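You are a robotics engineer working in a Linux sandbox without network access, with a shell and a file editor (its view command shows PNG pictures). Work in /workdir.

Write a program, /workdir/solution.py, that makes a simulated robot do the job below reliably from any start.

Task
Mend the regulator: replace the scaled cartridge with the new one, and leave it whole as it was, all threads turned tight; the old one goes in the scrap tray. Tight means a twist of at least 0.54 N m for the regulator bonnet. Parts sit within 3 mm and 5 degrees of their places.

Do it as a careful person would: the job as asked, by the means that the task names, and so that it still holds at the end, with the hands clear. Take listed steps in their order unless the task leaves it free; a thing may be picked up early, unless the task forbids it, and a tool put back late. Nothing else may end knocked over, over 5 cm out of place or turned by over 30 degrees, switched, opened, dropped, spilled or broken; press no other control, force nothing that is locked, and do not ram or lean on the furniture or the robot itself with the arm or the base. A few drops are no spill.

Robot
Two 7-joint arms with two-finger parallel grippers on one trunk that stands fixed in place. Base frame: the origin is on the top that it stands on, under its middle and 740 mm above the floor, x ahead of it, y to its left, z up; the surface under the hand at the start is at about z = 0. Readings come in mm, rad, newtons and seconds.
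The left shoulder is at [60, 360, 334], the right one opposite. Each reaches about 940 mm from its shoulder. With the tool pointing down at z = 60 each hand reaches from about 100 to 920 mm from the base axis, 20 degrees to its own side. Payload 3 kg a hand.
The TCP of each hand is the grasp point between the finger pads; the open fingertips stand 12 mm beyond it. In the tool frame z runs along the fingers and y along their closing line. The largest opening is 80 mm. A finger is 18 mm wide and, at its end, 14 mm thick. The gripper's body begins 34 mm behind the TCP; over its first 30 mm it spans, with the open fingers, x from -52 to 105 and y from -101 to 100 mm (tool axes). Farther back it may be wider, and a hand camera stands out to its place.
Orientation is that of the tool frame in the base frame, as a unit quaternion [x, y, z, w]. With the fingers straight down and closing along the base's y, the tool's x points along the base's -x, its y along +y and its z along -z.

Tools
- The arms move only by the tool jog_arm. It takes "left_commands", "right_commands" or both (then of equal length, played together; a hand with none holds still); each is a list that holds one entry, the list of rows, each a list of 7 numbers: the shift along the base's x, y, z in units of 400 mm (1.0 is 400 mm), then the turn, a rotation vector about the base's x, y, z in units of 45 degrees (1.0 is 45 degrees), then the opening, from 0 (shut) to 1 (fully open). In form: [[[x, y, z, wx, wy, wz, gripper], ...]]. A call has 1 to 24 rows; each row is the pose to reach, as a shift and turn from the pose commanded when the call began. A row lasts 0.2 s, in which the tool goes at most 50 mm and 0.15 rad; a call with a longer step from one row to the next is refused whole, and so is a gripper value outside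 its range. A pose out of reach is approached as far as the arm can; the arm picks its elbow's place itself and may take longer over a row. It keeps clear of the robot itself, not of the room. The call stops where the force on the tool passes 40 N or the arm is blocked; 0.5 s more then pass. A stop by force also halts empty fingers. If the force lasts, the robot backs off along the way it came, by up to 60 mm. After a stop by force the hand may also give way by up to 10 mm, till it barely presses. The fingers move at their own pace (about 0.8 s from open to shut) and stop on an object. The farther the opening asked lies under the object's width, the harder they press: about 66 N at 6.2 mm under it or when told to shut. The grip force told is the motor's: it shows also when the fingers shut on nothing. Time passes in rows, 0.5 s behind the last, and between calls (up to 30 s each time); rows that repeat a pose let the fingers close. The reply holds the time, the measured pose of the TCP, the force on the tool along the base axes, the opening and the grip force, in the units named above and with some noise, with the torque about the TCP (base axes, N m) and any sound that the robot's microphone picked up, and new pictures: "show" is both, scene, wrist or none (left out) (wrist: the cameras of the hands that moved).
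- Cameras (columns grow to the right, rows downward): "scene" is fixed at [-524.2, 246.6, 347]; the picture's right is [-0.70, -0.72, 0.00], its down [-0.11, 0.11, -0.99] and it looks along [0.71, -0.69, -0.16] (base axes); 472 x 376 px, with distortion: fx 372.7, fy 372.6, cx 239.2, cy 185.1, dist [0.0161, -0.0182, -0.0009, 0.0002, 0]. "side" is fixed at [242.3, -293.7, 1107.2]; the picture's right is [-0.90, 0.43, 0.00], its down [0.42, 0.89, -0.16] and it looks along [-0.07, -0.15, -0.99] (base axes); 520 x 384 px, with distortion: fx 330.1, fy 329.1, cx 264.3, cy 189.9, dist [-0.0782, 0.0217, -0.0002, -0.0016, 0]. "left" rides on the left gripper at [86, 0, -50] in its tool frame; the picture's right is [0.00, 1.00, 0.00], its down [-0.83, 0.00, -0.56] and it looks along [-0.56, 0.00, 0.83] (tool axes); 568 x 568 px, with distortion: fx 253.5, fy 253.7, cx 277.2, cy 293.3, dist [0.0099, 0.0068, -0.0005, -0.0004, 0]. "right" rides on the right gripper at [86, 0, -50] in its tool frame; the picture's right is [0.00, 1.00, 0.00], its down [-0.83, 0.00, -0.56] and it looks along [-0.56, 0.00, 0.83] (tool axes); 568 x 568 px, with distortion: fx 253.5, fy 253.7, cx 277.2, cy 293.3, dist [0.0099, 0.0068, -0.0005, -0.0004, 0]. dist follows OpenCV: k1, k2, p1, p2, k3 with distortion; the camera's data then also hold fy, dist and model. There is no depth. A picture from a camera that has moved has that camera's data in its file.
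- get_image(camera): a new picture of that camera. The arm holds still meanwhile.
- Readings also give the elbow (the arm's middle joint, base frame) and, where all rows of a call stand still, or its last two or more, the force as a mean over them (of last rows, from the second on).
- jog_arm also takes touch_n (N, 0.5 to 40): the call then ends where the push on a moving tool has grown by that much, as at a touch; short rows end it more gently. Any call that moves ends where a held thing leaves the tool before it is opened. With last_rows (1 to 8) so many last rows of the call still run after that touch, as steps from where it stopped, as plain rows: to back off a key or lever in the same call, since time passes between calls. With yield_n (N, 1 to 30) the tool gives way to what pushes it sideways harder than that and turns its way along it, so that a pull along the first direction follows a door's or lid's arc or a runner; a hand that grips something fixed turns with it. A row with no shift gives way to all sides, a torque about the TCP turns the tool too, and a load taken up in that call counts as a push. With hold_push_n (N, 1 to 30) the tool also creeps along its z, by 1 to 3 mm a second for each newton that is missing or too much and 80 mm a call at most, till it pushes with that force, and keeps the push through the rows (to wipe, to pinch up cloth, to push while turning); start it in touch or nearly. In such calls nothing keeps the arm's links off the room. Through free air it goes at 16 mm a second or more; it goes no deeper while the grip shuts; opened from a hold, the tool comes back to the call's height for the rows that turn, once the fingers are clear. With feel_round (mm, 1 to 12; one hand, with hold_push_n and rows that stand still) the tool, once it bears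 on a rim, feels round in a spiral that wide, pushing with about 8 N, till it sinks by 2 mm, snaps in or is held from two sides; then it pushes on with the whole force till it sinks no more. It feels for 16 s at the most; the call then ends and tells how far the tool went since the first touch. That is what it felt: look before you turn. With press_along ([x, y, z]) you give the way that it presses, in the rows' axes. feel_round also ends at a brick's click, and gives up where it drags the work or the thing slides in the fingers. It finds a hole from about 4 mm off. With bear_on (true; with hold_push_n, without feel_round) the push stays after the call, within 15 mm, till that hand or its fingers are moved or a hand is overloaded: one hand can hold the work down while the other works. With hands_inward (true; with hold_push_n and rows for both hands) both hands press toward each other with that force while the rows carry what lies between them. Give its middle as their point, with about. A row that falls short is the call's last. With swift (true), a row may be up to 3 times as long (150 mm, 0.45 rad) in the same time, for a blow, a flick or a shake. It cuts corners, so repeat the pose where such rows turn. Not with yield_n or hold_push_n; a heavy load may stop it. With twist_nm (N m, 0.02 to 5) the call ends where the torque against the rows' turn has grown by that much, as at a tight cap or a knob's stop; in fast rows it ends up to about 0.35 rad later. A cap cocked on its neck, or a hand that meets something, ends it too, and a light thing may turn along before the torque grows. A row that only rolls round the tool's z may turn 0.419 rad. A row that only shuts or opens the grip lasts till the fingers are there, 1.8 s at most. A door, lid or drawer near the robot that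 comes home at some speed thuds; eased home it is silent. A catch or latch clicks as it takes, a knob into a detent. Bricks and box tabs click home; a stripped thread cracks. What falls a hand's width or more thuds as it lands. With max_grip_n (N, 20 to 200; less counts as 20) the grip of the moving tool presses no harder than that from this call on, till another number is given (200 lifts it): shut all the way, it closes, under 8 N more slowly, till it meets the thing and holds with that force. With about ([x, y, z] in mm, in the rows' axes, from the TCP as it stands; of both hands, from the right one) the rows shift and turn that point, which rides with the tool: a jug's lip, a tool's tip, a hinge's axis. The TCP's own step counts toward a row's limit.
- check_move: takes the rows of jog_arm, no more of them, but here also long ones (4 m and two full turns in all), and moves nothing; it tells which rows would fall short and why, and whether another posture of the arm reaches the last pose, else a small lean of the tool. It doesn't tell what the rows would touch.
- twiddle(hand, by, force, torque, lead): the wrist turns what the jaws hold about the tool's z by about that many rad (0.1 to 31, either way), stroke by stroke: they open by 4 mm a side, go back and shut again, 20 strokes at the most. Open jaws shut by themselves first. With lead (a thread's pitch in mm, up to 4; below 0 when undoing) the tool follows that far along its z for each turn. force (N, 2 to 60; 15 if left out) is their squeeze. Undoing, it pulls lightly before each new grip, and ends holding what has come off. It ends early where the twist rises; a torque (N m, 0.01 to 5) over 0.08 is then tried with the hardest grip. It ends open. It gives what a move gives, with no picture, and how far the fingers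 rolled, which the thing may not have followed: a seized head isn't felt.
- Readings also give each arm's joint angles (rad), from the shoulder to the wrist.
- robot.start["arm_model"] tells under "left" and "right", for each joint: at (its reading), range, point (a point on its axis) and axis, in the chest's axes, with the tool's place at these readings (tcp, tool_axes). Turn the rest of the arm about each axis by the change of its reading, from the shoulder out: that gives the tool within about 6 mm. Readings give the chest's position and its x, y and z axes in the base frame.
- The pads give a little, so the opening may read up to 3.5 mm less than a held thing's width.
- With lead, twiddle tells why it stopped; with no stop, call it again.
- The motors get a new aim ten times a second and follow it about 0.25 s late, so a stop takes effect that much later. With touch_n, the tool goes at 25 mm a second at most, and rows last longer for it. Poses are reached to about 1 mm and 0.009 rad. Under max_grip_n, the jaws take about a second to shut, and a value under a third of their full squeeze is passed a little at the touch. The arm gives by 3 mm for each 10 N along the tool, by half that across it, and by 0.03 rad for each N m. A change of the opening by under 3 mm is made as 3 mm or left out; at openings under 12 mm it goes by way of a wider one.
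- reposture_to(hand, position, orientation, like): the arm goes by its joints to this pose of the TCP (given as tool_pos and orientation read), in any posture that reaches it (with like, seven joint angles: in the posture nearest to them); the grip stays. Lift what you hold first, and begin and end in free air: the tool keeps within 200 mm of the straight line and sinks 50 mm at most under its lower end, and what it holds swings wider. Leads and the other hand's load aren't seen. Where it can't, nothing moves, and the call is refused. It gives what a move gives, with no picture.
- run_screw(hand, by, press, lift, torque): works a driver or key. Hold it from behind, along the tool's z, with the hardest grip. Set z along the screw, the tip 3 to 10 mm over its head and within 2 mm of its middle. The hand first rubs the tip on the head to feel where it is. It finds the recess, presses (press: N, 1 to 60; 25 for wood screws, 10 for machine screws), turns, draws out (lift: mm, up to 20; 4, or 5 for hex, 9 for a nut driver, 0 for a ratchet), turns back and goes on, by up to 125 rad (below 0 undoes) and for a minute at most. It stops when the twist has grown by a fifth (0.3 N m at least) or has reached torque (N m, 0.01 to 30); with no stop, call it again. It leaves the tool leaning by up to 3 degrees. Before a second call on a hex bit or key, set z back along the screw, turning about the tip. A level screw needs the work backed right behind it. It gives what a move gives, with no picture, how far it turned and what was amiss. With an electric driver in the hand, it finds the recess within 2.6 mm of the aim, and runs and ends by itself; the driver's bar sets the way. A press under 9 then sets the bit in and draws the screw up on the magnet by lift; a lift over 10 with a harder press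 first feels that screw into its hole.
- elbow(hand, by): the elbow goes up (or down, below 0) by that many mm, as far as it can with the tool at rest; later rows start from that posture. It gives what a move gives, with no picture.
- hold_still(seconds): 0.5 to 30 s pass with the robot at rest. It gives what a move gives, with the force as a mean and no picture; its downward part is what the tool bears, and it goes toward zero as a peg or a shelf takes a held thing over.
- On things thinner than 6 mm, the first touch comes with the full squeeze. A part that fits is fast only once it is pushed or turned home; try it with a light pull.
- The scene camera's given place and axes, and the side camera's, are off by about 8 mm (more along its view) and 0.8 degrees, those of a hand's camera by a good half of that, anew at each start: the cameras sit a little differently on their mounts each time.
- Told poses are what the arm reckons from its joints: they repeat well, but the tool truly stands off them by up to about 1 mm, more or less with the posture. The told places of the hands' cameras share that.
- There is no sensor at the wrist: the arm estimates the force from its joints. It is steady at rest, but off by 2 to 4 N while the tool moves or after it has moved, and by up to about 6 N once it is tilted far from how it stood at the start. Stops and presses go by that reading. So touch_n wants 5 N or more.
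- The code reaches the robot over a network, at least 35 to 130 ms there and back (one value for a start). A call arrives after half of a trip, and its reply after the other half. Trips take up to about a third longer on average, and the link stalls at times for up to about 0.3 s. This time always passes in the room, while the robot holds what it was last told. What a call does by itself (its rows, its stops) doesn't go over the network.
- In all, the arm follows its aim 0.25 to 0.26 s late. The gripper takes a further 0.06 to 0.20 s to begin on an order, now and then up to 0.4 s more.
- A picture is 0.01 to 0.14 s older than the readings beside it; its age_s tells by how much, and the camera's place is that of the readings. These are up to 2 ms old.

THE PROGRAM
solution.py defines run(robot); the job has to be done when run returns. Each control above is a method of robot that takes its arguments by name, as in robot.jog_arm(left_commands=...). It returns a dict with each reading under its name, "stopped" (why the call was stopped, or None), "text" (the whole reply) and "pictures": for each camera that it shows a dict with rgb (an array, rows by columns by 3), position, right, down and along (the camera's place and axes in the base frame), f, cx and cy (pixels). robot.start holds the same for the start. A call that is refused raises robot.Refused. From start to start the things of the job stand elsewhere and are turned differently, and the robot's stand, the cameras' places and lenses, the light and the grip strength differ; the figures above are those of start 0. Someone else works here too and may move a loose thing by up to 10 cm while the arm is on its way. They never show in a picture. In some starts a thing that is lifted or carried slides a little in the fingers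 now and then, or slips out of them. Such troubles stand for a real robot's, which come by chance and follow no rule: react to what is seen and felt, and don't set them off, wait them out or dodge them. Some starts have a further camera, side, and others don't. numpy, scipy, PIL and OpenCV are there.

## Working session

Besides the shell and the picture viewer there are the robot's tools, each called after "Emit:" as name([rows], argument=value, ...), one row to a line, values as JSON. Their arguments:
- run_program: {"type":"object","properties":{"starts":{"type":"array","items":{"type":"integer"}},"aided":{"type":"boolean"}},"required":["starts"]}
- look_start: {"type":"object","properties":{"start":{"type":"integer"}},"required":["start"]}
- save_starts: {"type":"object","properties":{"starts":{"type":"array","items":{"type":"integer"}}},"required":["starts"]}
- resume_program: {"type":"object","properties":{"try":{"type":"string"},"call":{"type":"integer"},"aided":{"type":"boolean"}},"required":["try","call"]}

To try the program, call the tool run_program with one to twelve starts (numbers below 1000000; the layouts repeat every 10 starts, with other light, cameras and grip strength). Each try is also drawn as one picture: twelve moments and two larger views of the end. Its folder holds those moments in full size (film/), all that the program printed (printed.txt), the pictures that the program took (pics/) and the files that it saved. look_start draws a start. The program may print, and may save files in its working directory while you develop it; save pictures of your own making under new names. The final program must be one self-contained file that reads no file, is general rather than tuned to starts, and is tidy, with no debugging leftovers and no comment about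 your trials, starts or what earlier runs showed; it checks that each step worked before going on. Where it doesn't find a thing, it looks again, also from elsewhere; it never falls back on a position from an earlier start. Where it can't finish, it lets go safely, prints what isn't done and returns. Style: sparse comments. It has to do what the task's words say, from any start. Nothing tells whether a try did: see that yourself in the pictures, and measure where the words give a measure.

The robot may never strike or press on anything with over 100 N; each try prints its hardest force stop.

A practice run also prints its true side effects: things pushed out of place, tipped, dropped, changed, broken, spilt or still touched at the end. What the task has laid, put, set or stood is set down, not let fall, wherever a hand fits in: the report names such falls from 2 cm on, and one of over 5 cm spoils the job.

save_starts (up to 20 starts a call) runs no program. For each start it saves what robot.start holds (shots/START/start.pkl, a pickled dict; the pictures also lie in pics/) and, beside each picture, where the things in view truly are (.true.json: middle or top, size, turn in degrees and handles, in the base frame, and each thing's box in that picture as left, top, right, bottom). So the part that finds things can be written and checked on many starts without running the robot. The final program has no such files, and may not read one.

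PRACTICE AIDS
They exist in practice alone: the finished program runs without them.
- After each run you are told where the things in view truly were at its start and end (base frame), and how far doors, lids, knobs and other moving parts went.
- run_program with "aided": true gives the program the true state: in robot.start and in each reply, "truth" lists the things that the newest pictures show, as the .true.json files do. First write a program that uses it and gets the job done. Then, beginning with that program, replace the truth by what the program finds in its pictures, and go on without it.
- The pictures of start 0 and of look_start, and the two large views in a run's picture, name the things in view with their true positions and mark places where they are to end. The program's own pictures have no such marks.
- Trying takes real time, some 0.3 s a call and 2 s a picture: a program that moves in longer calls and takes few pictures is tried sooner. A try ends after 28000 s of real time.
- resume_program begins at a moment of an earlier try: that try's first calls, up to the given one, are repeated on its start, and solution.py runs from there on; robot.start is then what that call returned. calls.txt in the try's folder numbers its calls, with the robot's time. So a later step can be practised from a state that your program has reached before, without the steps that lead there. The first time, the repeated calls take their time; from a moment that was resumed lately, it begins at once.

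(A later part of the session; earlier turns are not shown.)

```bash
cd /workdir; cat src/a_head.py src/d_1view.py
```

```text
"""Replaces the cartridge of a pressure regulator. Lengths are in mm, angles in rad."""
from collections import namedtuple
from functools import lru_cache
from itertools import islice, product

import cv2
import numpy as np
from scipy.ndimage import binary_opening
from scipy.optimize import least_squares
from scipy.spatial import cKDTree
from scipy.spatial.transform import Rotation

UP = np.array([0.0, 0.0, 1.0])
TURN = 2 * np.pi
UPRIGHT = np.pi / 2
HOVER = 215.0
LEAD = 2.0
THREAD_START = 71.0
TIGHT = 0.88
LIGHT, FIRM = 6.0, 32.0
FINGERTIP = 12.0
PLAY = 24.0
RAISED = 4.5
STRAY = 130.0
SIGHT_STEP = np.pi / 18
RANDOM = np.random.default_rng(0)
SEARCH = [np.array([np.cos(a), np.sin(a), 0]) * r for r, n in ((0, 1), (1.6, 6), (3.2, 12)) for a in np.arange(n) * TURN / n]


class Trouble(Exception):
    """A step did not work; it uses up so many of the step's tries."""

    def __init__(self, what, tries=1):
        super().__init__(what)
        self.tries = tries


def spin(yaw):
    return Rotation.from_rotvec(np.multiply.outer(yaw, UP)).as_matrix()


def down(yaw, lean=0.0):
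    """Fingers down; a positive lean lifts the camera's side of the hand."""
    return spin(yaw) @ Rotation.from_rotvec([0, lean + np.pi, 0]).as_matrix()


def wrap(angle):
    return (angle + np.pi) % TURN - np.pi


def at(xy, z):
    return np.array([xy[0], xy[1], z], float)


def norm(v):
    return np.sqrt(np.einsum('...i,...i', v, v))


def unit(v):
    return v / np.maximum(norm(v), 1e-9)[..., None]


def placed(points, pose):
    """Points of a thing's own frame in the base frame; pose is x, y, yaw."""
    return np.asarray(points, float) @ spin(pose[2]).T + at(pose, 0)


# A part is round, with profile as (height, radius) pairs. The fingers take it at the height hold, where it has this width, or
# else at one of its waists; seat is its foot's height in the regulator. A stance is the rise of its axis and the height of the
# held point over the top that it rests on.
Part = namedtuple('Part', 'name radius height hold width waists seat profile colour stances')
BONNET = Part('bonnet', 28, 82, 56, 33.8, (48, 7, 72), 65,
              ((0, 27.5), (13, 27.5), (36, 17), (60, 17), (60, 9.5), (75, 9.5), (75, 3), (82, 3)), 'brass', ((UPRIGHT, 56), (-0.21, 18)))
SPRING = Part('spring', 12, 42, 33, 24.3, (21, 6, 36), 78, ((0, 12), (42, 12)), 'wiry', ((UPRIGHT, 33), (0, 12.5)))
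NEW = Part('new cartridge', 20, 56, 53.5, 14.5, (22, 7, 52), 38,
           ((0, 13.4), (36, 13.4), (36, 19.7), (39.5, 19.7), (39.5, 7.2), (56, 7.2)), 'motley', ((UPRIGHT, 53.5), (0.17, 22.5)))
# Verdigris makes the old cartridge's stem look like the mat.
OLD = NEW._replace(name='old cartridge', profile=NEW.profile[:4], colour='brown')

# Where a part's held point is, and which way its axis runs from foot to top.
Place = namedtuple('Place', 'xy yaw rise z')


def stance_of(part, place):
    return place.rise, dict(part.stances)[place.rise]


def axis_of(yaw, rise):
    return spin(yaw) @ [np.cos(rise), 0, np.sin(rise)]


def middle_of(part, place):
    return at(place.xy, place.z) + (part.height / 2 - part.hold) * axis_of(place.yaw, place.rise)


# Pictures

def ramp(value, zero, one):
    return np.clip((value - zero) / (one - zero), 0, 1).astype(np.float32)


def disc(radius):
    return cv2.getStructuringElement(cv2.MORPH_ELLIPSE, (2 * int(radius) + 1,) * 2)


def mat_tone(tone):
    """The commonest tone among the greenest of a picture."""
    tones = cv2.GaussianBlur(tone, (0, 0), 2)[::4, ::4].reshape(-1, 3)
    tones = tones[tones[:, 2] > min(3.3, np.median(tones[:, 2]) - 0.1)]
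    mat = np.median(tones[np.argsort(tones[:, 0] + 0.3 * tones[:, 1])[:len(tones) // 40]], 0)
    for _ in range(6):
        away = norm(tones[:, :2] - mat[:2])
        mat = np.median(tones[away < away.min() + 0.09], 0)
    return mat if mat[0] < 0.02 and mat[1] < -0.05 else np.float32([-0.17, -0.23, 4.7])


class View:
    """A hand camera's picture. Colours are judged against the green mat, which cancels light and colour cast."""

    def __init__(self, picture, hand, hands):
        self.hand, self.rgb = hand, np.float32(picture['rgb'])
        self.axes = np.array([picture[key] for key in ('right', 'down', 'along')], float)
        self.focal = np.array([picture['f'], picture.get('fy', picture['f'])])
        self.middle = np.array([picture['cx'], picture['cy']])
        self.lens = np.array(picture.get('dist', np.zeros(5)), float)
        self.tool, self.gap = self.axes.T @ hand.camera_axes, hand.gap
        self.origin = hand.pos + self.tool @ hand.camera_place
        pixels = np.mgrid[1.5:self.rgb.shape[0]:4, 1.5:self.rgb.shape[1]:4][::-1].transpose(1, 2, 0)
        flat = cv2.undistortPoints(((pixels - self.middle) / self.focal).reshape(-1, 1, 2), np.eye(3), self.lens).reshape(pixels.shape)
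        self.rays = unit(flat @ self.axes[:2] + self.axes[2])
        self.clear = self.full_size(~self.on_robot(hands) & (flat[..., 1] < 0.7))
        self.scale = self.focal[0] / self.origin[2]
        self.layers = self.tell_colours()

    def tell_colours(self):
        def closed(image, millimetres):
            return cv2.morphologyEx(image, cv2.MORPH_CLOSE, disc(1 + millimetres * self.scale))
        red, green, blue = np.moveaxis(np.log(cv2.GaussianBlur(self.rgb, (0, 0), 0.7) + 4), 2, 0)
        tone = np.stack([red - green, blue - green, green], 2)
        red, blue, light = np.moveaxis(tone - mat_tone(tone), 2, 0)
        grey = np.log(cv2.GaussianBlur(self.rgb.mean(2), (0, 0), 0.6) + 25)
        fine = (closed(grey, 2.5) + closed(-grey, 2.5)) / (0.72 + self.scale / 2)
        tinted = np.maximum(ramp(np.hypot(red, blue), 0.07, 0.19), ramp(light, -1.5, -2.0))
        thing, wiry = closed(np.maximum(tinted, ramp(fine, 0.09, 0.18)), 2.5), closed(ramp(fine, 0.07, 0.2), 2.5)
        brass, glare = tinted * ramp(red - blue, 0.35, 0.65), ramp(self.rgb[..., 0], 225, 245)
        brass = np.maximum(brass, glare * cv2.dilate(brass, disc(1 + 7 * self.scale)))
        black, white, bluish = ramp(light, -0.45, -1.0), tinted * (1 - brass) * ramp(light, -0.15, 0.2), ramp(blue - red, 0.2, 0.45)
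        return {'thing': thing, 'mat': 1 - thing, 'wiry': wiry, 'smooth': 1 - wiry, 'black': black, 'lit': 1 - black,
                'white': white, 'dull': 1 - white, 'brass': brass, 'plain': 1 - brass, 'grey': thing * (1 - brass),
                'brown': np.maximum(tinted * ramp(red - blue, 0.13, 0.27), black * (1 - bluish)),
                'motley': closed(np.max([bluish, ramp(light, -0.2, -0.7) * tinted, brass], 0), 8)}

    def project(self, points, mount=None):
        """Pixels of points, with the error of the camera's mount taken out."""
        mount = self.hand.mount if mount is None else mount
        local = ((points - self.origin) @ self.axes.T - mount[:3]) @ Rotation.from_rotvec(mount[3:] / 300).as_matrix()
        x, y = np.clip(np.moveaxis(local[..., :2], -1, 0) / np.maximum(local[..., 2], 1e-3), -1.6, 1.6)
        k1, k2, p1, p2, k3 = self.lens
        r2 = x * x + y * y
        scale = 1 + r2 * (k1 + r2 * (k2 + r2 * k3))
        return np.stack([x * scale + 2 * p1 * x * y + p2 * (r2 + 2 * x * x),
                         y * scale + 2 * p2 * x * y + p1 * (r2 + 2 * y * y)], -1) * self.focal + self.middle

    def full_size(self, mask):
        return cv2.resize(np.float32(mask), self.rgb.shape[1::-1])

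    def on_robot(self, hands):
        """Which rays meet the robot itself or what it holds."""
        post = np.linspace((0, 0, 100), (-180, 0, 1000), 30)
        balls = [np.c_[post, np.full(30, 28)], [[0, 0, 30, 58], [25, 0, 95, 42], [-35, 0, 95, 42], [-80, 0, 95, 42]]]
        for hand in hands:
            arm = hand.arm
            balls.append(np.c_[arm.balls(hand.q)[0], arm.radius][~arm.load & ~arm.finger])
            balls.append([[*at(arm.shoulder, 60) - [back, 0, 0], 88] for back in (0, 70)])
            for side in (-1, 1):
                finger = [(0, side * (hand.gap / 2 + out), z) for out, z in ((6, 4), (8, -9), (14, -22), (20, -34))]
                balls.append(np.c_[hand.pos + finger @ hand.rot.T, [13, 14, 15, 17]])
            if hand.part:
                along = np.linspace(8, hand.part.height - 8, 5)[:, None] - hand.part.hold
                balls.append(np.c_[hand.pos + (hand.grasp.point + along * hand.grasp.axis) @ hand.rot.T, np.full(5, hand.part.radius + 5)])
        balls = np.vstack(balls)
        centres = balls[:, :3] - self.origin
        keep = norm(centres) > balls[:, 3] + 22
        return (self.rays @ centres[keep].T > np.sqrt(norm(centres[keep]) ** 2 - balls[keep, 3] ** 2)).any(2)

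    def sample(self, image, pixels):
        """The image at the pixels, which are rows of points; 0 outside it."""
        rows = np.float32(pixels)
        return np.vstack([cv2.remap(image, rows[i:i + 30000], None, cv2.INTER_LINEAR) for i in range(0, len(rows), 30000)])

    def edges(self, points, outward, reach, inner, outer, masked=True):
        """Looks along each outward direction for the step from the inner layer to the outer; gives places, directions and weights."""
        pixels = self.project(points)
        ways = unit(self.project(points + outward) - pixels)
        steps = np.arange(-reach - 3, reach + 3.1, 0.25)
        lines = pixels[:, None] + steps[:, None] * ways[:, None]
        inside, outside, clear = (np.cumsum(self.sample(image, lines), 1) for image in (self.layers[inner], self.layers[outer], self.clear))
        contrast = (inside[:, 12:-12] - inside[:, :-24]) * (outside[:, 24:] - outside[:, 12:-12]) / 144
        if masked:
            contrast *= clear[:, 24:] - clear[:, :-24] > 23
        best = np.argmax(contrast - 0.1 * abs(steps[12:-12]) / reach, 1)
        return pixels + (steps[12 + best, None] + 0.125) * ways, ways, ramp(contrast.max(1), 0.25, 0.6)

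    def pads(self):
        """Points on the edges of the black finger pads, and their outward directions."""
        sides = [((9, 2.5, 9.3), (9, 7.5, 9.3), (0, 0, 1)), ((-9, 2.5, -4.9), (-9, 7.5, -4.9), (0, 0, -1)),
                 ((9, 8.8, -3), (9, 8.8, 8), (0, 1, 0)), ((5, 8.7, -4.9), (-6, 8.7, -4.9), (0, 1, 0)),
                 ((-9, 0.4, -4), (-9, 0.4, -1), (0, -1, 0))]
        points = np.vstack([np.linspace(a, b, 5) for a, b, _ in sides]) + [0, self.gap / 2, 0]
        outward = np.repeat([way for _, _, way in sides], 5, 0)
        points, outward = (np.vstack([half, half * [1, -1, 1]]) for half in (points, outward))
        return self.origin + (points - self.hand.camera_place) @ self.tool.T, outward @ self.tool.T


def find_mount(views):
    """Sets the error of a hand camera's mount from where the pads stand in its pictures."""
    def likeness(mount):
        return sum(way * view.sample(view.layers['lit'], view.project(points + 2 * way * outward, mount)[None]).sum()
                   for view, (points, outward) in zip(views, rims) for way in (-1, 1))
    rims, hand = [view.pads() for view in views], views[0].hand
    hand.mount = max((np.array([x, y, z, 0, 0, 0.]) for x in range(-16, 17, 2) for y in range(-16, 17, 2) for z in range(-24, 25, 6)), key=likeness)
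    for reach in (6, 4, 2):
        found = [view.edges(*rim, reach, 'black', 'lit', False) for view, rim in zip(views, rims)]

        def misses(mount):
            return np.concatenate([weights * np.arcsinh(((view.project(points, mount) - pixels) * ways).sum(1))
                                   for view, (points, _), (pixels, ways, weights) in zip(views, rims, found)])
        hand.mount = least_squares(lambda mount: np.r_[misses(mount) / len(views) ** 0.5, mount / [4, 4, 8, 1.2, 1.2, 1.5]],
                                   hand.mount, loss='soft_l1').x
```

```bash
cd /workdir; cat src/d_2things.py
```

```text
# What the things look like. A look gives, for a view and some poses, groups of points with the layer expected there.

def lattice(xs, ys, z):
    return np.array([(x, y, z) for x in xs for y in ys], float)


def border(half_x, half_y, z, count, share=0.9):
    """Points along the sides of a rectangle, and their outward directions."""
    along = np.linspace(-share, share, count)
    sides = [(lattice([way * half_x], along * half_y, z), (way, 0, 0)) for way in (-1, 1)]
    sides += [(lattice(along[::2] * half_x, [way * half_y], z), (0, way, 0)) for way in (-1, 1)]
    return np.vstack([points for points, _ in sides]), np.vstack([np.tile(way, (len(points), 1)) for points, way in sides])


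def rigid_look(*groups):
    def look(view, poses):
        return [(layer, points @ spin(poses[:, 2]).transpose(0, 2, 1) + (poses * [1, 1, 0])[:, None]) for layer, points in groups]
    return look


def on_leaflet(points):
    """Points of the leaflet's sloping face, given from its middle, upward and sideways."""
    return points[:, :1] * [0.451, 0, 0.892] + points * [0, 1, 0] + [-29, 0, 132.5]


REGULATOR_LOOK = rigid_look(('brass', np.vstack([lattice([0], (-80, -60, -35, 35, 60, 80), 48), [(0, 0, z) for z in (70, 100, 125)]])),
                            ('grey', lattice((-34, 34), (-120, -90, -60, 60, 90, 120), 5)), ('mat', border(56, 146, 3, 7)[0]))
TRAY_LOOK = rigid_look(('grey', border(42, 57, 20, 5)[0]), ('thing', lattice((-20, 20), (-30, 0, 30), 4)), ('mat', border(58, 73, 20, 5)[0]))
LEAFLET_LOOK = rigid_look(('white', on_leaflet(border(135, 197, 0, 7)[0])), ('dull', on_leaflet(border(162, 224, 0, 7)[0])),
                          ('mat', lattice([-112], np.linspace(-200, 200, 7), 0)))


def plate_rim(view, pose):
    points, outward = border(45, 130, 5, 40, 0.96)
    points, outward = placed(points, pose), outward @ spin(pose[2]).T
    points[((view.origin - points) * outward).sum(1) > 0, 2] = 0
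    return points, outward


def leaflet_rim(view, pose):
    points, outward = border(148.5, 210, 0, 30)
    return placed(on_leaflet(points), pose), (on_leaflet(points + outward) - on_leaflet(points)) @ spin(pose[2]).T


def contrast(part):
    """The layers inside and outside a part's outline."""
    return ('wiry', 'smooth') if part is SPRING else ('thing', 'mat')


@lru_cache(None)
def silhouettes(part, distance):
    """Points spread evenly over a part's outline, and their outward directions, for each angle between its axis (x) and the line
    of sight (in the plane of x and y); they are counted from its middle."""
    rings = np.vstack([np.linspace(a, b, int(2 * norm(np.subtract(a, b))) + 2) for a, b in zip(part.profile, part.profile[1:])])
    surface = (rings[:, None, :1] - part.height / 2) * [1, 0, 0] + rings[:, None, 1:] * axis_of(np.arange(120) * TURN / 120, 0)[:, [2, 0, 1]]
    points, outward = [], []
    for angle in np.arange(0, np.pi + 0.01, SIGHT_STEP):
        plane, shade = np.array([axis_of(angle - UPRIGHT, 0), UP]), np.zeros((400, 600), np.uint8)
        flat = 5 * surface @ plane.T / (1 + surface @ axis_of(angle, 0) / distance)[..., None] + (300, 200)
        for ring in np.int32(np.round(flat)):
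            cv2.fillConvexPoly(shade, ring, 1)
        shade = cv2.morphologyEx(shade, cv2.MORPH_CLOSE, disc(3))
        contour = max(cv2.findContours(shade, cv2.RETR_EXTERNAL, cv2.CHAIN_APPROX_NONE)[0], key=len)[:, 0]
        picks = np.arange(72) * len(contour) // 72
        points.append(surface.reshape(-1, 3)[cKDTree(flat.reshape(-1, 2)).query(contour[picks])[1]])
        outward.append(unit((np.roll(contour, -8, 0) - np.roll(contour, 8, 0))[picks] @ [[0, 1.0], [-1, 0]]) @ plane)
    return np.array(points), np.array(outward)


def round_rim(part, stance, stride=1):
    """A part's outline as a view sees it, and its outward directions; a pose is that of its held point."""
    def rim(view, poses):
        axis = axis_of(poses[..., 2], stance[0])
        middle = poses * [1, 1, 0] + stance[1] * UP + (part.height / 2 - part.hold) * axis
        sight = middle - view.origin
        points, outward = silhouettes(part, min((125, 220, 450), key=lambda distance: abs(np.log(distance / norm(sight).mean()))))
        across = unit(np.cross(sight, axis) + 1e-6 * view.axes[0])
        frame = np.stack([axis, np.cross(axis, across), across], -2)
        angle = np.round(np.arccos(np.clip((unit(sight) * axis).sum(-1), -1, 1)) / SIGHT_STEP).astype(int)
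        return middle[..., None, :] + points[angle, ::stride] @ frame, outward[angle, ::stride] @ frame
    return rim


def round_look(part, stance):
    rim = round_rim(part, stance, 4)

    def look(view, poses):
        points, outward = rim(view, poses)
        core = (points[:, ::3] + 2 * points.mean(1, keepdims=True)) / 3
        groups = [('unknown', np.hstack([points - 3 * outward, core])), (part.colour, points - 4 * outward), ('ground', points + 4 * outward)]
        if part in (NEW, OLD):
            stem = (poses * [1, 1, 0] + stance[1] * UP)[:, None] + 3 * outward[:, ::5]
            groups.append(('brass' if part is NEW else 'plain', stem))
        return groups
    return look


def match(views, look, poses):
    """How well the views together agree with a thing at each of the poses, from 0 to 1."""
    hits = seen = 0
    for view in views:
        groups = [(layer, view.project(points)) for layer, points in look(view, poses)]
        clear = [view.sample(view.clear, pixels) for _, pixels in groups]
        hits = hits + np.array([(view.sample(view.layers[layer], pixels) * free).mean(1) for (layer, pixels), free in zip(groups, clear)])
        seen = seen + np.array([free.mean(1) for free in clear])
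    return (hits / (seen + 0.15 * np.maximum(1 - seen, 0) + 1e-6)).prod(0) * ramp(seen.mean(0), 0.3, 0.85)


def search(views, look, places, yaws):
    """The best score and pose among these places and yaws."""
    best = 0.0, np.zeros(3)
    for yaw in yaws if len(places) else ():
        poses = np.c_[places, np.full(len(places), yaw)]
        scores = match(views, look, poses)
        best = max(best, (scores.max(), poses[scores.argmax()]), key=lambda found: found[0])
    return best


def grid(centre, reach, step):
    line = np.arange(-reach, reach + 0.1, step)
    return np.stack(np.meshgrid(line + centre[0], line + centre[1], indexing='ij'), -1)


def trace(views, rim, pose, layers, reaches):
    """Fits a thing's pose to the step between two layers at its rim; also gives the share of the rim that agrees."""
    scale = np.array([1, 1, 50, 1.0])
    start = state = np.r_[pose, 0] * scale
    for reach in reaches:
        pose = (state / scale)[:3]
        rims = [rim(view, pose) for view in views]
        own = [(points - at(pose, 0)) @ spin(pose[2]) for points, _ in rims]
        found = [view.edges(*seen, reach, *layers) for view, seen in zip(views, rims)]
        weights = np.concatenate([weights for _, _, weights in found])

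        def misses(state):
            return np.concatenate([((view.project(placed(points, state / scale)) - pixels) * ways).sum(1) + state[3]
                                   for view, points, (pixels, ways, _) in zip(views, own, found)])
        state = least_squares(lambda state: np.r_[weights * np.arcsinh(misses(state) / max(0.7, reach / 4)), (state - start) / [20, 20, 20, 1]],
                              state, loss='soft_l1').x
    return (state / scale)[:3], np.mean(weights * (abs(misses(state)) < 2))


def find_part(views, part, stances, places, yaws=np.arange(24) * TURN / 24):
    """The best score and Place for a part, with its held point over one of these places."""
    best = 0.0, None
    near = [cv2.dilate(view.layers['unknown'] * view.clear, disc(1 + 22 * view.scale)) for view in views]
    for stance in stances:
        upright, points = stance[0] == UPRIGHT, np.insert(places, 2, stance[1], 1)[:, None]
        likely = places[np.max([view.sample(image, view.project(points))[:, 0] for view, image in zip(views, near)], 0) > 0.7]
        look = round_look(part, stance)
        score, pose = search(views, look, likely, [0] if upright else yaws)
        if score > 0.15:
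            score, pose = search(views, look, grid(pose, 4, 1).reshape(-1, 2), [0] if upright else pose[2] + np.linspace(-0.2, 0.2, 7))
        if score > best[0]:
            best = score, Place(pose[:2], pose[2], *stance)
    return best
```

```bash
cd /workdir; cat src/d_3bench.py
```

```text
class Bench:
    """What is known of the bench and the things on it. places holds the loose parts, also those in the regulator."""
    CELL = 8

    def __init__(self, hands):
        self.fixed = {'stand': stand_shape([hand.arm for hand in hands])}
        self.cells = grid((200, 0), 1000, self.CELL)
        self.bare, self.seen = np.zeros((2, 2, *self.cells.shape[:2]), bool)
        self.regulator = self.tray = self.leaflet = self.top = self.clutter = None
        self.places, self.stack, self.missing = {}, set(), {}

    @property
    def shapes(self):
        shapes = {**self.fixed, **{part.name: part_shape(part, place) for part, place in self.places.items()}}
        if self.regulator is not None:
            shapes['regulator'] = union(regulator_shape(self.regulator), *(shapes.pop(part.name) for part in self.stack))
            shapes['walls'] = walls_shape(self.regulator)
        if self.tray is not None:
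            shapes['tray'] = tray_shape(self.tray)
        if self.leaflet is not None:
            shapes['leaflet'] = leaflet_shape(self.leaflet)
        return shapes

    def apart(self, places, but=(), z=15):
        """How far places on the bench are from the known things."""
        return union(*(shape for name, shape in self.shapes.items() if name not in but))(np.insert(places, 2, z, -1))

    def in_sight(self, origin, xy):
        way = np.linspace(at(xy, 20), origin, 40)
        return self.apart(way[5:, :2], [part.name for part in self.places], way[5:, 2]).min() > 8

    def inside(self, mask):
        """How deep each cell lies in a mask."""
        return cv2.distanceTransform(np.uint8(mask), cv2.DIST_L2, 3) * self.CELL

    def lookup(self, table, places):
        cell = np.clip(np.round((places[..., :2] - self.cells[0, 0]) / self.CELL).astype(int), 0, len(table) - 1)
        return table[cell[..., 0], cell[..., 1]]

    def put(self, part, place):
        self.take(part)
        self.places[part] = place

    def seat(self, part, foot):
        self.put(part, Place(self.regulator[:2], 0.0, UPRIGHT, foot + part.hold))
        self.stack.add(part)

    def take(self, part):
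        self.places.pop(part, None)
        self.missing.pop(part, None)
        self.stack.discard(part)

    def foot(self, part):
        return self.places[part].z - part.hold if part in self.stack else np.inf

    def lose(self, part, xy, stray=20):
        """A part that may have strayed onto the regulator counts as standing high on it."""
        self.take(part)
        if norm(xy - self.regulator[:2]) < stray:
            self.seat(part, part.seat + 30)
        self.missing[part] = xy

    def carve(self, views):
        """Notes where the views show that there is nothing on the mat, and nothing a little above it."""
        for view, (level, z) in product(views, enumerate((0, 22))):
            pixels = view.project(np.insert(self.cells, 2, z, 2))
            self.bare[level] |= view.sample(cv2.erode(view.layers['mat'] * view.clear, disc(1)), pixels) > 0.6
            self.seen[level] |= view.sample(view.clear, pixels) > 0.5

    def read(self, views):
        """Maps the bare mat and looks for the large things; True if all of them are found."""
        self.regulator = self.tray = self.leaflet = None
        self.carve(views)
        _, labels, stats, _ = cv2.connectedComponentsWithStats(cv2.morphologyEx(np.uint8(self.bare[0]), cv2.MORPH_OPEN, disc(2)))
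        areas = stats[1:, cv2.CC_STAT_AREA]
        if not len(areas):
            return False
        mat = np.uint8(np.isin(labels, 1 + np.nonzero(areas > 0.15 * areas.max())[0]))
        self.top = cv2.fillConvexPoly(np.zeros_like(mat), cv2.convexHull(cv2.findNonZero(mat)), 1) > 0
        depth = self.inside(self.top & ~self.bare[0]) * self.seen[0]

        def find(look, deep, yaws, least):
            score, pose = search(views, look, self.cells[(depth > deep) & (self.apart(self.cells, ['walls']) > 30)], yaws)
            near = grid(pose, 8, 4).reshape(-1, 2)
            return search(views, look, near, pose[2] + np.linspace(-0.1, 0.1, 5))[1] if score > least else None
        self.regulator = find(REGULATOR_LOOK, 25, np.arange(24) * np.pi / 24 - np.pi / 2, 0.36)
        self.leaflet = find(LEAFLET_LOOK, 50, np.arange(48) * TURN / 48, 0.25)
        if self.leaflet is not None:
            self.leaflet = trace(views, leaflet_rim, self.leaflet, ('white', 'mat'), (12, 6, 4))[0]
            if self.regulator is not None and (self.leaflet - self.regulator)[:2] @ axis_of(self.regulator[2], 0)[:2] < 0:
                self.regulator[2] += np.pi
        self.tray = find(TRAY_LOOK, 25, np.arange(12) * np.pi / 12, 0.55)
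        return all(pose is not None for pose in (self.regulator, self.tray, self.leaflet))

    def note_clutter(self, views):
        """Whatever else covers the mat, in all views so far, counts as a low obstacle."""
        if 'clutter' not in self.fixed:
            self.clutter = self.top & (self.apart(self.cells) > 20) & (norm(self.cells - self.places[NEW].xy) > 60)
        self.carve(views)
        self.clutter = binary_opening(self.clutter & ~self.bare.all(0), np.ones((2, 2)))
        side = self.inside(~self.clutter) - self.inside(self.clutter) + self.CELL * (self.clutter - 0.5)
        self.fixed['clutter'] = lambda p: prism(self.lookup(side, p), p[..., 2] - 28)

    def see_regulator(self, views):
        """Places the regulator more closely by its base plate."""
        places = grid(self.regulator, 16, 2).reshape(-1, 2)
        _, pose = search(views, REGULATOR_LOOK, places, self.regulator[2] + np.linspace(-0.1, 0.1, 5))
        pose, share = trace(views, plate_rim, pose, ('grey', 'mat'), (14, 8, 4, 3))
        if share < 0.15 or norm(pose[:2] - self.regulator[:2]) > 25:
            raise Trouble('the regulator is not seen clearly')
        self.move_regulator(pose)

    def move_regulator(self, pose):
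        self.regulator = pose
        for part in self.stack:
            self.places[part] = self.places[part]._replace(xy=pose[:2])

    def see_tray(self, view):
        places = grid(self.tray, 132, 4).reshape(-1, 2)
        score, pose = search([view], TRAY_LOOK, places, self.tray[2] + np.linspace(-0.75, 0.75, 13))
        if score < 0.3:
            raise Trouble('the scrap tray is not where it was')
        self.tray = pose

    def explain(self, view, part):
        """Tells in a view the things that are unknown, or may be the part, from the ground on which it may show."""
        heights = np.r_[0:80:10, 80:min(280, view.origin[2] - 30):25][:, None, None, None]
        points = view.origin + view.rays * (heights - view.origin[2]) / np.minimum(view.rays[..., 2:], -0.05)
        met = {name: shape(points) < 2 for name, shape in self.shapes.items() if name != part.name}
        off = ~self.lookup(self.top, points[0])
        covered = view.full_size(np.any(list(met.values()), (0, 1)) | off)
        hidden = view.full_size(np.any([hits[4 if name == 'leaflet' else 1:].any(0) for name, hits in met.items()], 0) | off)
        view.clear = np.minimum(view.clear, 1 - view.full_size(np.any([hits[6:] for hits in met.values()], (0, 1))))
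        body, ground = (view.layers[name] for name in contrast(part))
        unknown = np.maximum(body * (1 - covered), view.layers[part.colour] * (1 - hidden))
        view.layers['unknown'] = cv2.morphologyEx(unknown, cv2.MORPH_OPEN, disc(0.5 + 4.5 * view.scale))
        view.layers['ground'] = np.maximum(ground, 0.7 * np.maximum(hidden, covered * (1 - unknown)))

    def seek(self, part, views, near, reach, stances, *yaws):
        """The best score and Place for a part within reach of a place; it may also be on the regulator's plate or in the tray."""
        for view in views:
            self.explain(view, part)
        places = grid(near, reach, 4).reshape(-1, 2)
        places = places[self.lookup(self.top, places)]
        places = places[self.apart(places, [part.name]) > -8]
        floor = RAISED * (union(regulator_shape(self.regulator), tray_shape(self.tray))(np.insert(places, 2, 2, 1)) < 0)
        return max((find_part(views, part, [(rise, z + level) for rise, z in stances], places[floor == level], *yaws)
                    for level in np.union1d(floor, 0)), key=lambda found: found[0])

    def identify(self, part, views, near):
        """The score, Place and kind of what looks like a part; it may be another one that has been knocked there."""
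        score, place = self.seek(part, views, near, 80, part.stances)
        found = [(score, place, part)]
        for other in self.places.keys() - self.stack if place else ():
            score, there = self.seek(other, views, place.xy, 56, other.stances)
            if score > 0.5 and norm(middle_of(other, there) - middle_of(part, place)) < 30:
                found.append((score - 0.1, there, other))
        return max(found, key=lambda entry: entry[0])

    def is_bare(self, view, xy):
        pixels = view.project(np.insert(grid(xy, 40, 5), 2, 0, -1))
        return (view.sample(view.layers['thing'] * view.clear, pixels) > 0.95).mean() < 0.12

    def spots(self, hands):
        """Places to park a part, those first that have the most free room round them for these hands."""
        shapes = self.shapes
        cells = self.cells[::2, ::2][((self.inside(self.bare.all(0)) > 60) & (self.apart(self.cells) > 60))[::2, ::2]]
        tall = union(*(shapes[name] for name in ('stand', 'walls', 'leaflet') if name in shapes))
        ease = [tall(np.insert(cells, 2, 150, 1)) - 110, self.apart(cells) - 10, self.lookup(self.inside(self.top), cells)]
        for hand in hands:
            reach = norm(cells - hand.arm.shoulder[:2])
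            ease += [reach - 260, 800 - reach]
        return cells[np.argsort(norm(cells - self.regulator[:2]) / 10 - np.minimum(np.min(ease, 0), 115))]
```

```bash
cd /workdir; sed -n 1,330p src/e_job.py
```

```text
# The job

# How a part is taken: at which height of it, at what width, with what opening, with what turn of the hand from its axis and with
# what lean; width and turn may be left open. final is the lean at which it is then put in its place, None if it cannot be. Once
# it is held: its held point and its axis in the tool frame, and its Place with the yaw counted from the hand's.
Grasp = namedtuple('Grasp', 'hold width opening turn lean final point axis stance', defaults=(None,) * 3)


def straight(part, lean=0.0):
    return Grasp(part.hold, part.width, part.width + PLAY, None, lean, lean)


def loose(part, hold, opening, turn, lean):
    """A grasp that is only good for carrying; a part that lies askew turns in the fingers."""
    return Grasp(hold, None, opening, turn, lean, lean if part is OLD else None)


def span(part, hold, turn):
    """How wide a lying part is between the fingers."""
    heights = np.linspace(0, part.height, 50)
    points = (heights - hold + 1j * np.outer(np.linspace(-1, 1, 15), np.interp(heights, *zip(*part.profile)))) * np.exp(1j * turn)
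    return 2 * abs(points.imag[abs(points.real) < 11]).max()


def grasps(part, place):
    """A lying part is taken so that the hand can stand it up, if there is room for that."""
    if place.rise == UPRIGHT:
        askew = place.z - part.hold > part.seat + 4
        return [straight(part, lean) for lean in (0.0, 0.25, -0.35, 0.45, 0.7)] + [loose(part, part.height - 14, 80, None, 0.0)] * int(askew)
    tip = UPRIGHT - place.rise
    erecting = [straight(part, lean)._replace(turn=turn, final=lean + (tip if turn else -tip))
                for turn, lean in ((np.pi, -0.3), (0, 0.7), (0, 0.5), (np.pi, 0.0), (0, 0.0))]
    holds = [*product(part.waists, (0, 0.4, -0.4)), *product([part.height / 2], (UPRIGHT, 1.2, -1.2, 0.8, -0.8))]
    carrying = [loose(part, hold, min(span(part, hold, turn) + 14, 80), turn + flip, lean)
                for lean in sorted(np.arange(-6, 11) / 10, key=abs) for hold, turn in holds for flip in (0, np.pi) if span(part, hold, turn) < 72]
    return carrying if part is OLD else erecting + carrying


def tip_depth(lean):
    return FINGERTIP * np.cos(lean) + 9 * abs(np.sin(lean))


def grip_point(part, place, grasp):
    """The TCP for a grasp. A leaning fingertip is kept off the part's shoulder and off the bench; a loose grasp is a shallow one."""
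    along = grasp.hold - part.hold or max(tip_depth(grasp.final or 0) - FINGERTIP, 0)
    point = at(place.xy, place.z) + along * axis_of(place.yaw, place.rise)
    if grasp.turn is not None and not grasp.width:
        point -= (4 + 7 * np.sin(grasp.turn) ** 2) * down(place.yaw + grasp.turn, grasp.lean)[:, 2]
    return at(point, max(point[2], place.z - stance_of(part, place)[1] + tip_depth(grasp.lean) + 2))


class Job:
    def __init__(self, robot):
        self.robot = robot
        readings = dict(robot.start)
        self.hands = [Hand(robot, name, readings) for name in ('right', 'left')]
        self.views = [View(robot.start['pictures'][hand.name], hand, self.hands) for hand in self.hands]
        self.bench = Bench(self.hands)
        self.main = self.strokes = None
        self.scrapped = False
        self.tried_spots, self.tried_grasps = [], []

    # Getting about

    def other(self, hand):
        return self.hands[hand is self.hands[0]]

    def planner(self, hand, opening=None):
        """A planner for the arm as things are, or for a later opening and with the other arm at rest."""
        other = self.other(hand)
        posture = other.q if opening is None or other.resting else other.rest
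        return Planner(hand.arm, self.bench.shapes, (other.arm, posture), opening or hand.gap, bool(hand.part))

    def station(self, hand, position, touch, yaw=None, lean=0.0, sweep=0.0, near=None, opening=58):
        return self.planner(hand, opening).station(hand.q if near is None else near, position, touch, yaw, lean, sweep)

    def best_station(self, hand, positions, touch, lean, near=None):
        stations = []
        for position in positions:
            stations.append(self.station(hand, position, touch, lean=lean, near=near))
            if stations[-1].room > 25:
                break
        return max(stations, key=lambda station: station.room)

    def choose_rest(self, hand):
        planner, regulator = self.planner(hand), self.bench.regulator[:2]
        places = [at(hand.arm.shoulder, 440) + 390 * axis_of(angle * np.sign(hand.arm.shoulder[1]), 0) for angle in (1.0, 0.6, 0.2, -0.2)]
        stations = [planner.station(hand.q, place, None) for place in places]
        hand.rest = max(stations, key=lambda station: min(station.room, 35) + min(norm(station.xy - regulator), 600) / 20).q

    def choose_main(self):
        """The arm and the stroke that turn the bonnet best."""
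        position = at(self.bench.regulator, BONNET.seat + BONNET.hold)
        for sweep, needed in ((2.6, 25), (1.8, 20), (1.2, 14), (0.8, 3)):
            options = [(self.station(hand, position, ['regulator'], sweep=sweep), hand) for hand in self.hands]
            strokes, main = max(options, key=lambda option: min(option[0].room, 45))
            if strokes.room >= needed:
                return strokes, main
        raise Trouble('neither arm can turn the bonnet')

    def retire(self, hand):
        if not hand.resting:
            hand.travel(self.planner(hand), hand.rest)

    def visit(self, hand, station):
        if station.room < 3:
            raise Trouble('a place is out of the clear reach of the arm')
        self.retire(self.other(hand))
        hand.travel(self.planner(hand), station.q)
        hand.perch = hand.q

    def descend(self, hand, position, orientation, touch):
        way = [(between, orientation) for between in np.linspace(hand.pos, position, 5)]
        if self.planner(hand).follow(hand.q, way, touch)[0][0] < 0:
            raise Trouble('the way down is not clear')
        hand.go(position, orientation, within=0.6, touch=13)

    def rise(self, hand):
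        """Straight up, or by the joints where the arm is too cramped for that."""
        try:
            if hand.pos[2] < HOVER - 5:
                hand.go(at(hand.aim, HOVER), hand.aim_rot, within=5)
        except Cramped:
            hand.travel(self.planner(hand), hand.perch)

    # Looking

    def look(self, hand):
        return View(self.robot.get_image(camera=hand.name)['pictures'][hand.name], hand, self.hands)

    def look_round(self, centres, close=False):
        """Views from above at these places, from one side after another; close views have nothing in their way."""
        for centre, yaw in product(centres, (0, UPRIGHT, -UPRIGHT, np.pi)):
            for height, hand in product((250, 400) if close else (400,), sorted(self.hands, key=lambda hand: norm(hand.pos[:2] - centre))):
                position = at(centre, height) - (height - 140) / 2 * axis_of(yaw, 0)
                if not close or self.bench.in_sight(position + down(yaw) @ hand.camera_place, centre):
                    station = self.station(hand, position, None, yaw)
                    if station.room > 20:
                        self.visit(hand, station)
                        yield self.look(hand)
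                        break

    def survey(self):
        bench = self.bench
        for hand, way in zip(self.hands, (1, -1)):
            if hand.rest is None:
                hand.rest = hand.q
                hand.go(at(hand.pos - [np.clip(hand.pos[0] - 420, 0, 60), 0, 0], 440), hand.rot)
                for _ in range(2):
                    hand.shift((0, 0, 0), way * UPRIGHT * UP, turn_step=0.3)
                    self.views.append(self.look(hand))
                hand.rest = hand.q
            find_mount([view for view in self.views if view.hand is hand and view.gap > 70])
        more = self.look_round([(280, 0), (280, -280), (280, 280)])
        while not bench.read(self.views):
            view = next(more, None)
            if view is None:
                break
            self.views.append(view)
        if bench.regulator is None or bench.tray is None:
            raise Trouble('the regulator or the scrap tray is not to be seen')
        for part in (OLD, SPRING, BONNET):
            bench.seat(part, part.seat)
        score, place = max((bench.seek(NEW, [view], bench.regulator, 800, NEW.stances[:1]) for view in self.views), key=lambda found: found[0])
        if score > 0.45:
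            bench.put(NEW, place)
            bench.note_clutter([])
        else:
            self.find(NEW, bench.regulator[:2])
        for hand in self.hands:
            self.choose_rest(hand)

    def find(self, part, near):
        """Looks all over the bench for a part. Two closer views of what may be the part tell how it lies."""
        bench, doubted = self.bench, []
        for view in self.look_round([near + (0, side) for side in (0, -300, 300)]):
            score, place = bench.seek(part, [view], near, 800, part.stances)
            if score > 0.25 and sum(norm(place.xy - xy) < 40 for xy in doubted) < 2:
                doubted.append(place.xy)
                views = list(islice(self.look_round([place.xy], close=True), 2)) or [view]
                score, place, seen = bench.identify(part, views, place.xy)
                if score > 0.33:
                    bench.put(seen, place)
                    if seen is part:
                        bench.note_clutter([view] + views)
                        return
        raise Trouble(f'the {part.name} is not to be seen', 6)

    def probe(self, part, press=False):
        """Feels with shut fingers whether and how high a part stands in the regulator, and may press it home."""
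        hand, top = self.main, at(self.bench.regulator, part.seat + part.height + FINGERTIP)
        station = self.station(hand, top, ['regulator'])
        hand.set_opening(0)
        self.visit(hand, station)
        orientation = down(station.yaw)
        self.descend(hand, top + 42 * UP, orientation, ['regulator'])
        if hand.feel(top - 8 * UP, orientation, step=1.0, expected=top[2]):
            if press:
                hand.go(hand.pos + 2 * UP, orientation)
                hand.feel(top - 17 * UP, orientation, FIRM, 1.0, top[2])
            self.bench.seat(part, part.seat + max(hand.pos[2] - top[2], 0))
        else:
            self.bench.take(part)
            self.bench.missing[part] = top[:2]
        self.rise(hand)

    def recall(self, part):
        """Finds a part that went missing. An old cartridge that was lost by the tray and is not on the bench lies in the tray."""
        bench = self.bench
        if part in bench.missing and part in bench.stack:
            self.probe(part)
        if part in bench.missing:
            try:
                self.find(part, bench.missing[part])
            except Trouble:
                if part is not OLD or norm(bench.missing[part] - bench.tray[:2]) > STRAY:
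                    raise
                self.scrapped = True

    def check_place(self, part, views, within):
        """Updates a part's place from the latest view; it has to be about where it was thought to be."""
        bench = self.bench
        was = bench.places[part]
        score, place = bench.seek(part, views[-1:], was.xy, 136, [stance_of(part, was)], was.yaw + np.linspace(-0.75, 0.75, 7))
        still = place and norm(place.xy - was.xy) < within and abs(wrap(place.yaw - was.yaw)) < 0.3
        if score < (0.2 if still else 0.33 if was.rise == UPRIGHT else 0.6):
            bench.lose(part, was.xy)
            raise Trouble(f'the {part.name} is not where it was')
        pose, _ = trace(views if still else views[-1:], round_rim(part, place[2:]), np.r_[place.xy, place.yaw], contrast(part), (5, 3, 2))
        bench.put(part, place._replace(xy=pose[:2], yaw=0.0 if place.rise == UPRIGHT else pose[2]))
        if not still:
            raise Trouble(f'the {part.name} has been moved')

    # Picking up and setting down

    def approach(self, hand, part, station, grasp):
        """Brings the open fingers round a part, on the bench or in the regulator."""
        bench, inside = self.bench, part in self.bench.stack

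        def pose(above):
            place = bench.places[part]
            yaw = station.yaw if grasp.turn is None else place.yaw + grasp.turn
            top = part.height - part.hold if place.rise == UPRIGHT else part.radius
            return grip_point(part, place, grasp) + (above + top if above else 0) * UP, down(yaw, grasp.lean)
        hand.open(grasp.opening)
        self.visit(hand, station)
        if not inside:
            views = [self.look(hand)]
            self.check_place(part, views, 15)
            self.descend(hand, *pose(38), [part.name])
            self.check_place(part, views + [self.look(hand)], 8)
        self.descend(hand, *pose(20), ['regulator' if inside else part.name])
        position, orientation = pose(0)
        if hand.feel(position, orientation, 8):
            if hand.pos[2] > position[2] + 6:
                hand.lost = part
                raise Trouble(f'the fingers met something over the {part.name}')
            hand.go(at(position, hand.pos[2] + 1), orientation)

    def hold(self, hand, part, grasp):
        """Notes how the fingers hold a part, which now goes with the hand."""
        place = self.bench.places[part]
        point, axis = np.array([at(place.xy, place.z) - hand.pos, axis_of(place.yaw, place.rise)]) @ hand.rot
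        point[1] = (part.hold - grasp.hold) * axis[1]
        hand.grasp = grasp._replace(point=point, axis=axis, stance=place._replace(yaw=place.yaw - hand.yaw, z=stance_of(part, place)[1]))
        self.bench.take(part)

    def pick(self, hand, part, station, grasp):
        self.approach(hand, part, station, grasp)
        hand.grip(part, grasp.width)
        inside = part in self.bench.stack
        self.hold(hand, part, grasp)
        if inside and hand.shift(40 * UP, step=2.5):
            hand.lost = part
            hand.release()
            raise Trouble(f'the {part.name} does not come out')
        self.rise(hand)

    def ranked_grasps(self, part, touch):
        """The grasps that leave the hand room, each with the most that it may be worth and what speaks against it."""
        place = self.bench.places[part]
        tried = [grasp for was, xy, grasp in self.tried_grasps if was is part and norm(xy - place.xy) < 20]
        ranked = []
        for grasp in grasps(part, place):
            room, handicap = 20, 8 * (grasp.final is None) + sum(5 * (grasp[:3] == other[:3]) + 7 * (grasp == other) for other in tried)
            if grasp.turn is not None:
                pose = grip_point(part, place, grasp), down(place.yaw + grasp.turn, grasp.lean)
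                room = min(self.planner(self.main, grasp.opening).hand_room(*pose, touch), room)
                handicap += 5 * abs(np.sin(2 * grasp.turn))
            if room >= 3:
                ranked.append((room - handicap, handicap, grasp))
        return sorted(ranked, key=lambda entry: -entry[0])

    def ranked_pushes(self, part):
        """Straight strokes of the shut fingers that move a part toward the open, as start, end, yaw and lean."""
        bench, place = self.bench, self.bench.places[part]
        planner, ranked = self.planner(self.main, 1), []
        for way in axis_of(np.arange(16) * TURN / 16, 0):
            behind, ahead = (middle_of(part, place) + np.outer(np.arange(0, 81, 4), side * way) for side in (-1, 1))
            stroke = np.array([behind[np.argmax(part_shape(part, place)(behind) > 20)], ahead[10]])
            free = np.minimum(bench.apart(ahead[:, :2], [part.name], 25), bench.lookup(bench.inside(bench.top), ahead) - 60)
            if free.min() > min(free[0] - 4, 30):
                for yaw, lean in product(np.arange(16) * TURN / 16, (0.0, 0.25, -0.25, 0.5, -0.5, 0.75, 1.0)):
                    start, end = stroke + (tip_depth(lean) + part.radius / 4 - 3) * UP
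                    room = min(planner.hand_room(start, down(yaw, lean), []), planner.hand_room(end, down(yaw, lean), [part.name]))
                    if room >= 3:
                        ranked.append((min(room, 15) + min(free[-1], 90) / 5 + RANDOM.uniform(0, 8), start, end, yaw, lean))
        return [entry[1:] for entry in sorted(ranked, key=lambda entry: -entry[0])]

    def nudge(self, part):
        for (start, end, yaw, lean), hand in product(self.ranked_pushes(part)[:50], self.hands):
            station, orientation = self.station(hand, start, [], yaw, lean, opening=1), down(yaw, lean)
            way = [(between, orientation) for between in np.linspace([at(start, HOVER), start, end], [start, end, at(end, HOVER)], 4, axis=1).reshape(-1, 3)]
            if station.room >= 3 and min(self.planner(hand, 1).follow(station.q, way, [part.name])[:2]) >= 3:
                hand.set_opening(0)
                self.visit(hand, station)
                hand.lost = part
                self.descend(hand, start, orientation, [])
                hand.toward(end, orientation, step=3.0, touch=13)
                return

    def lift(self, part, goals, touch):
        """Picks a part up, if it can so that its held point can be put at one of the goals; gives the hand and its station there."""
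        place = self.bench.places[part]
        beside = ['regulator' if part in self.bench.stack else part.name]
        best = -np.inf,
        for n, ((most, handicap, grasp), hand) in enumerate(product(self.ranked_grasps(part, beside), (self.main, self.other(self.main)))):
            if most > best[0] + 1 + n / 10:
```

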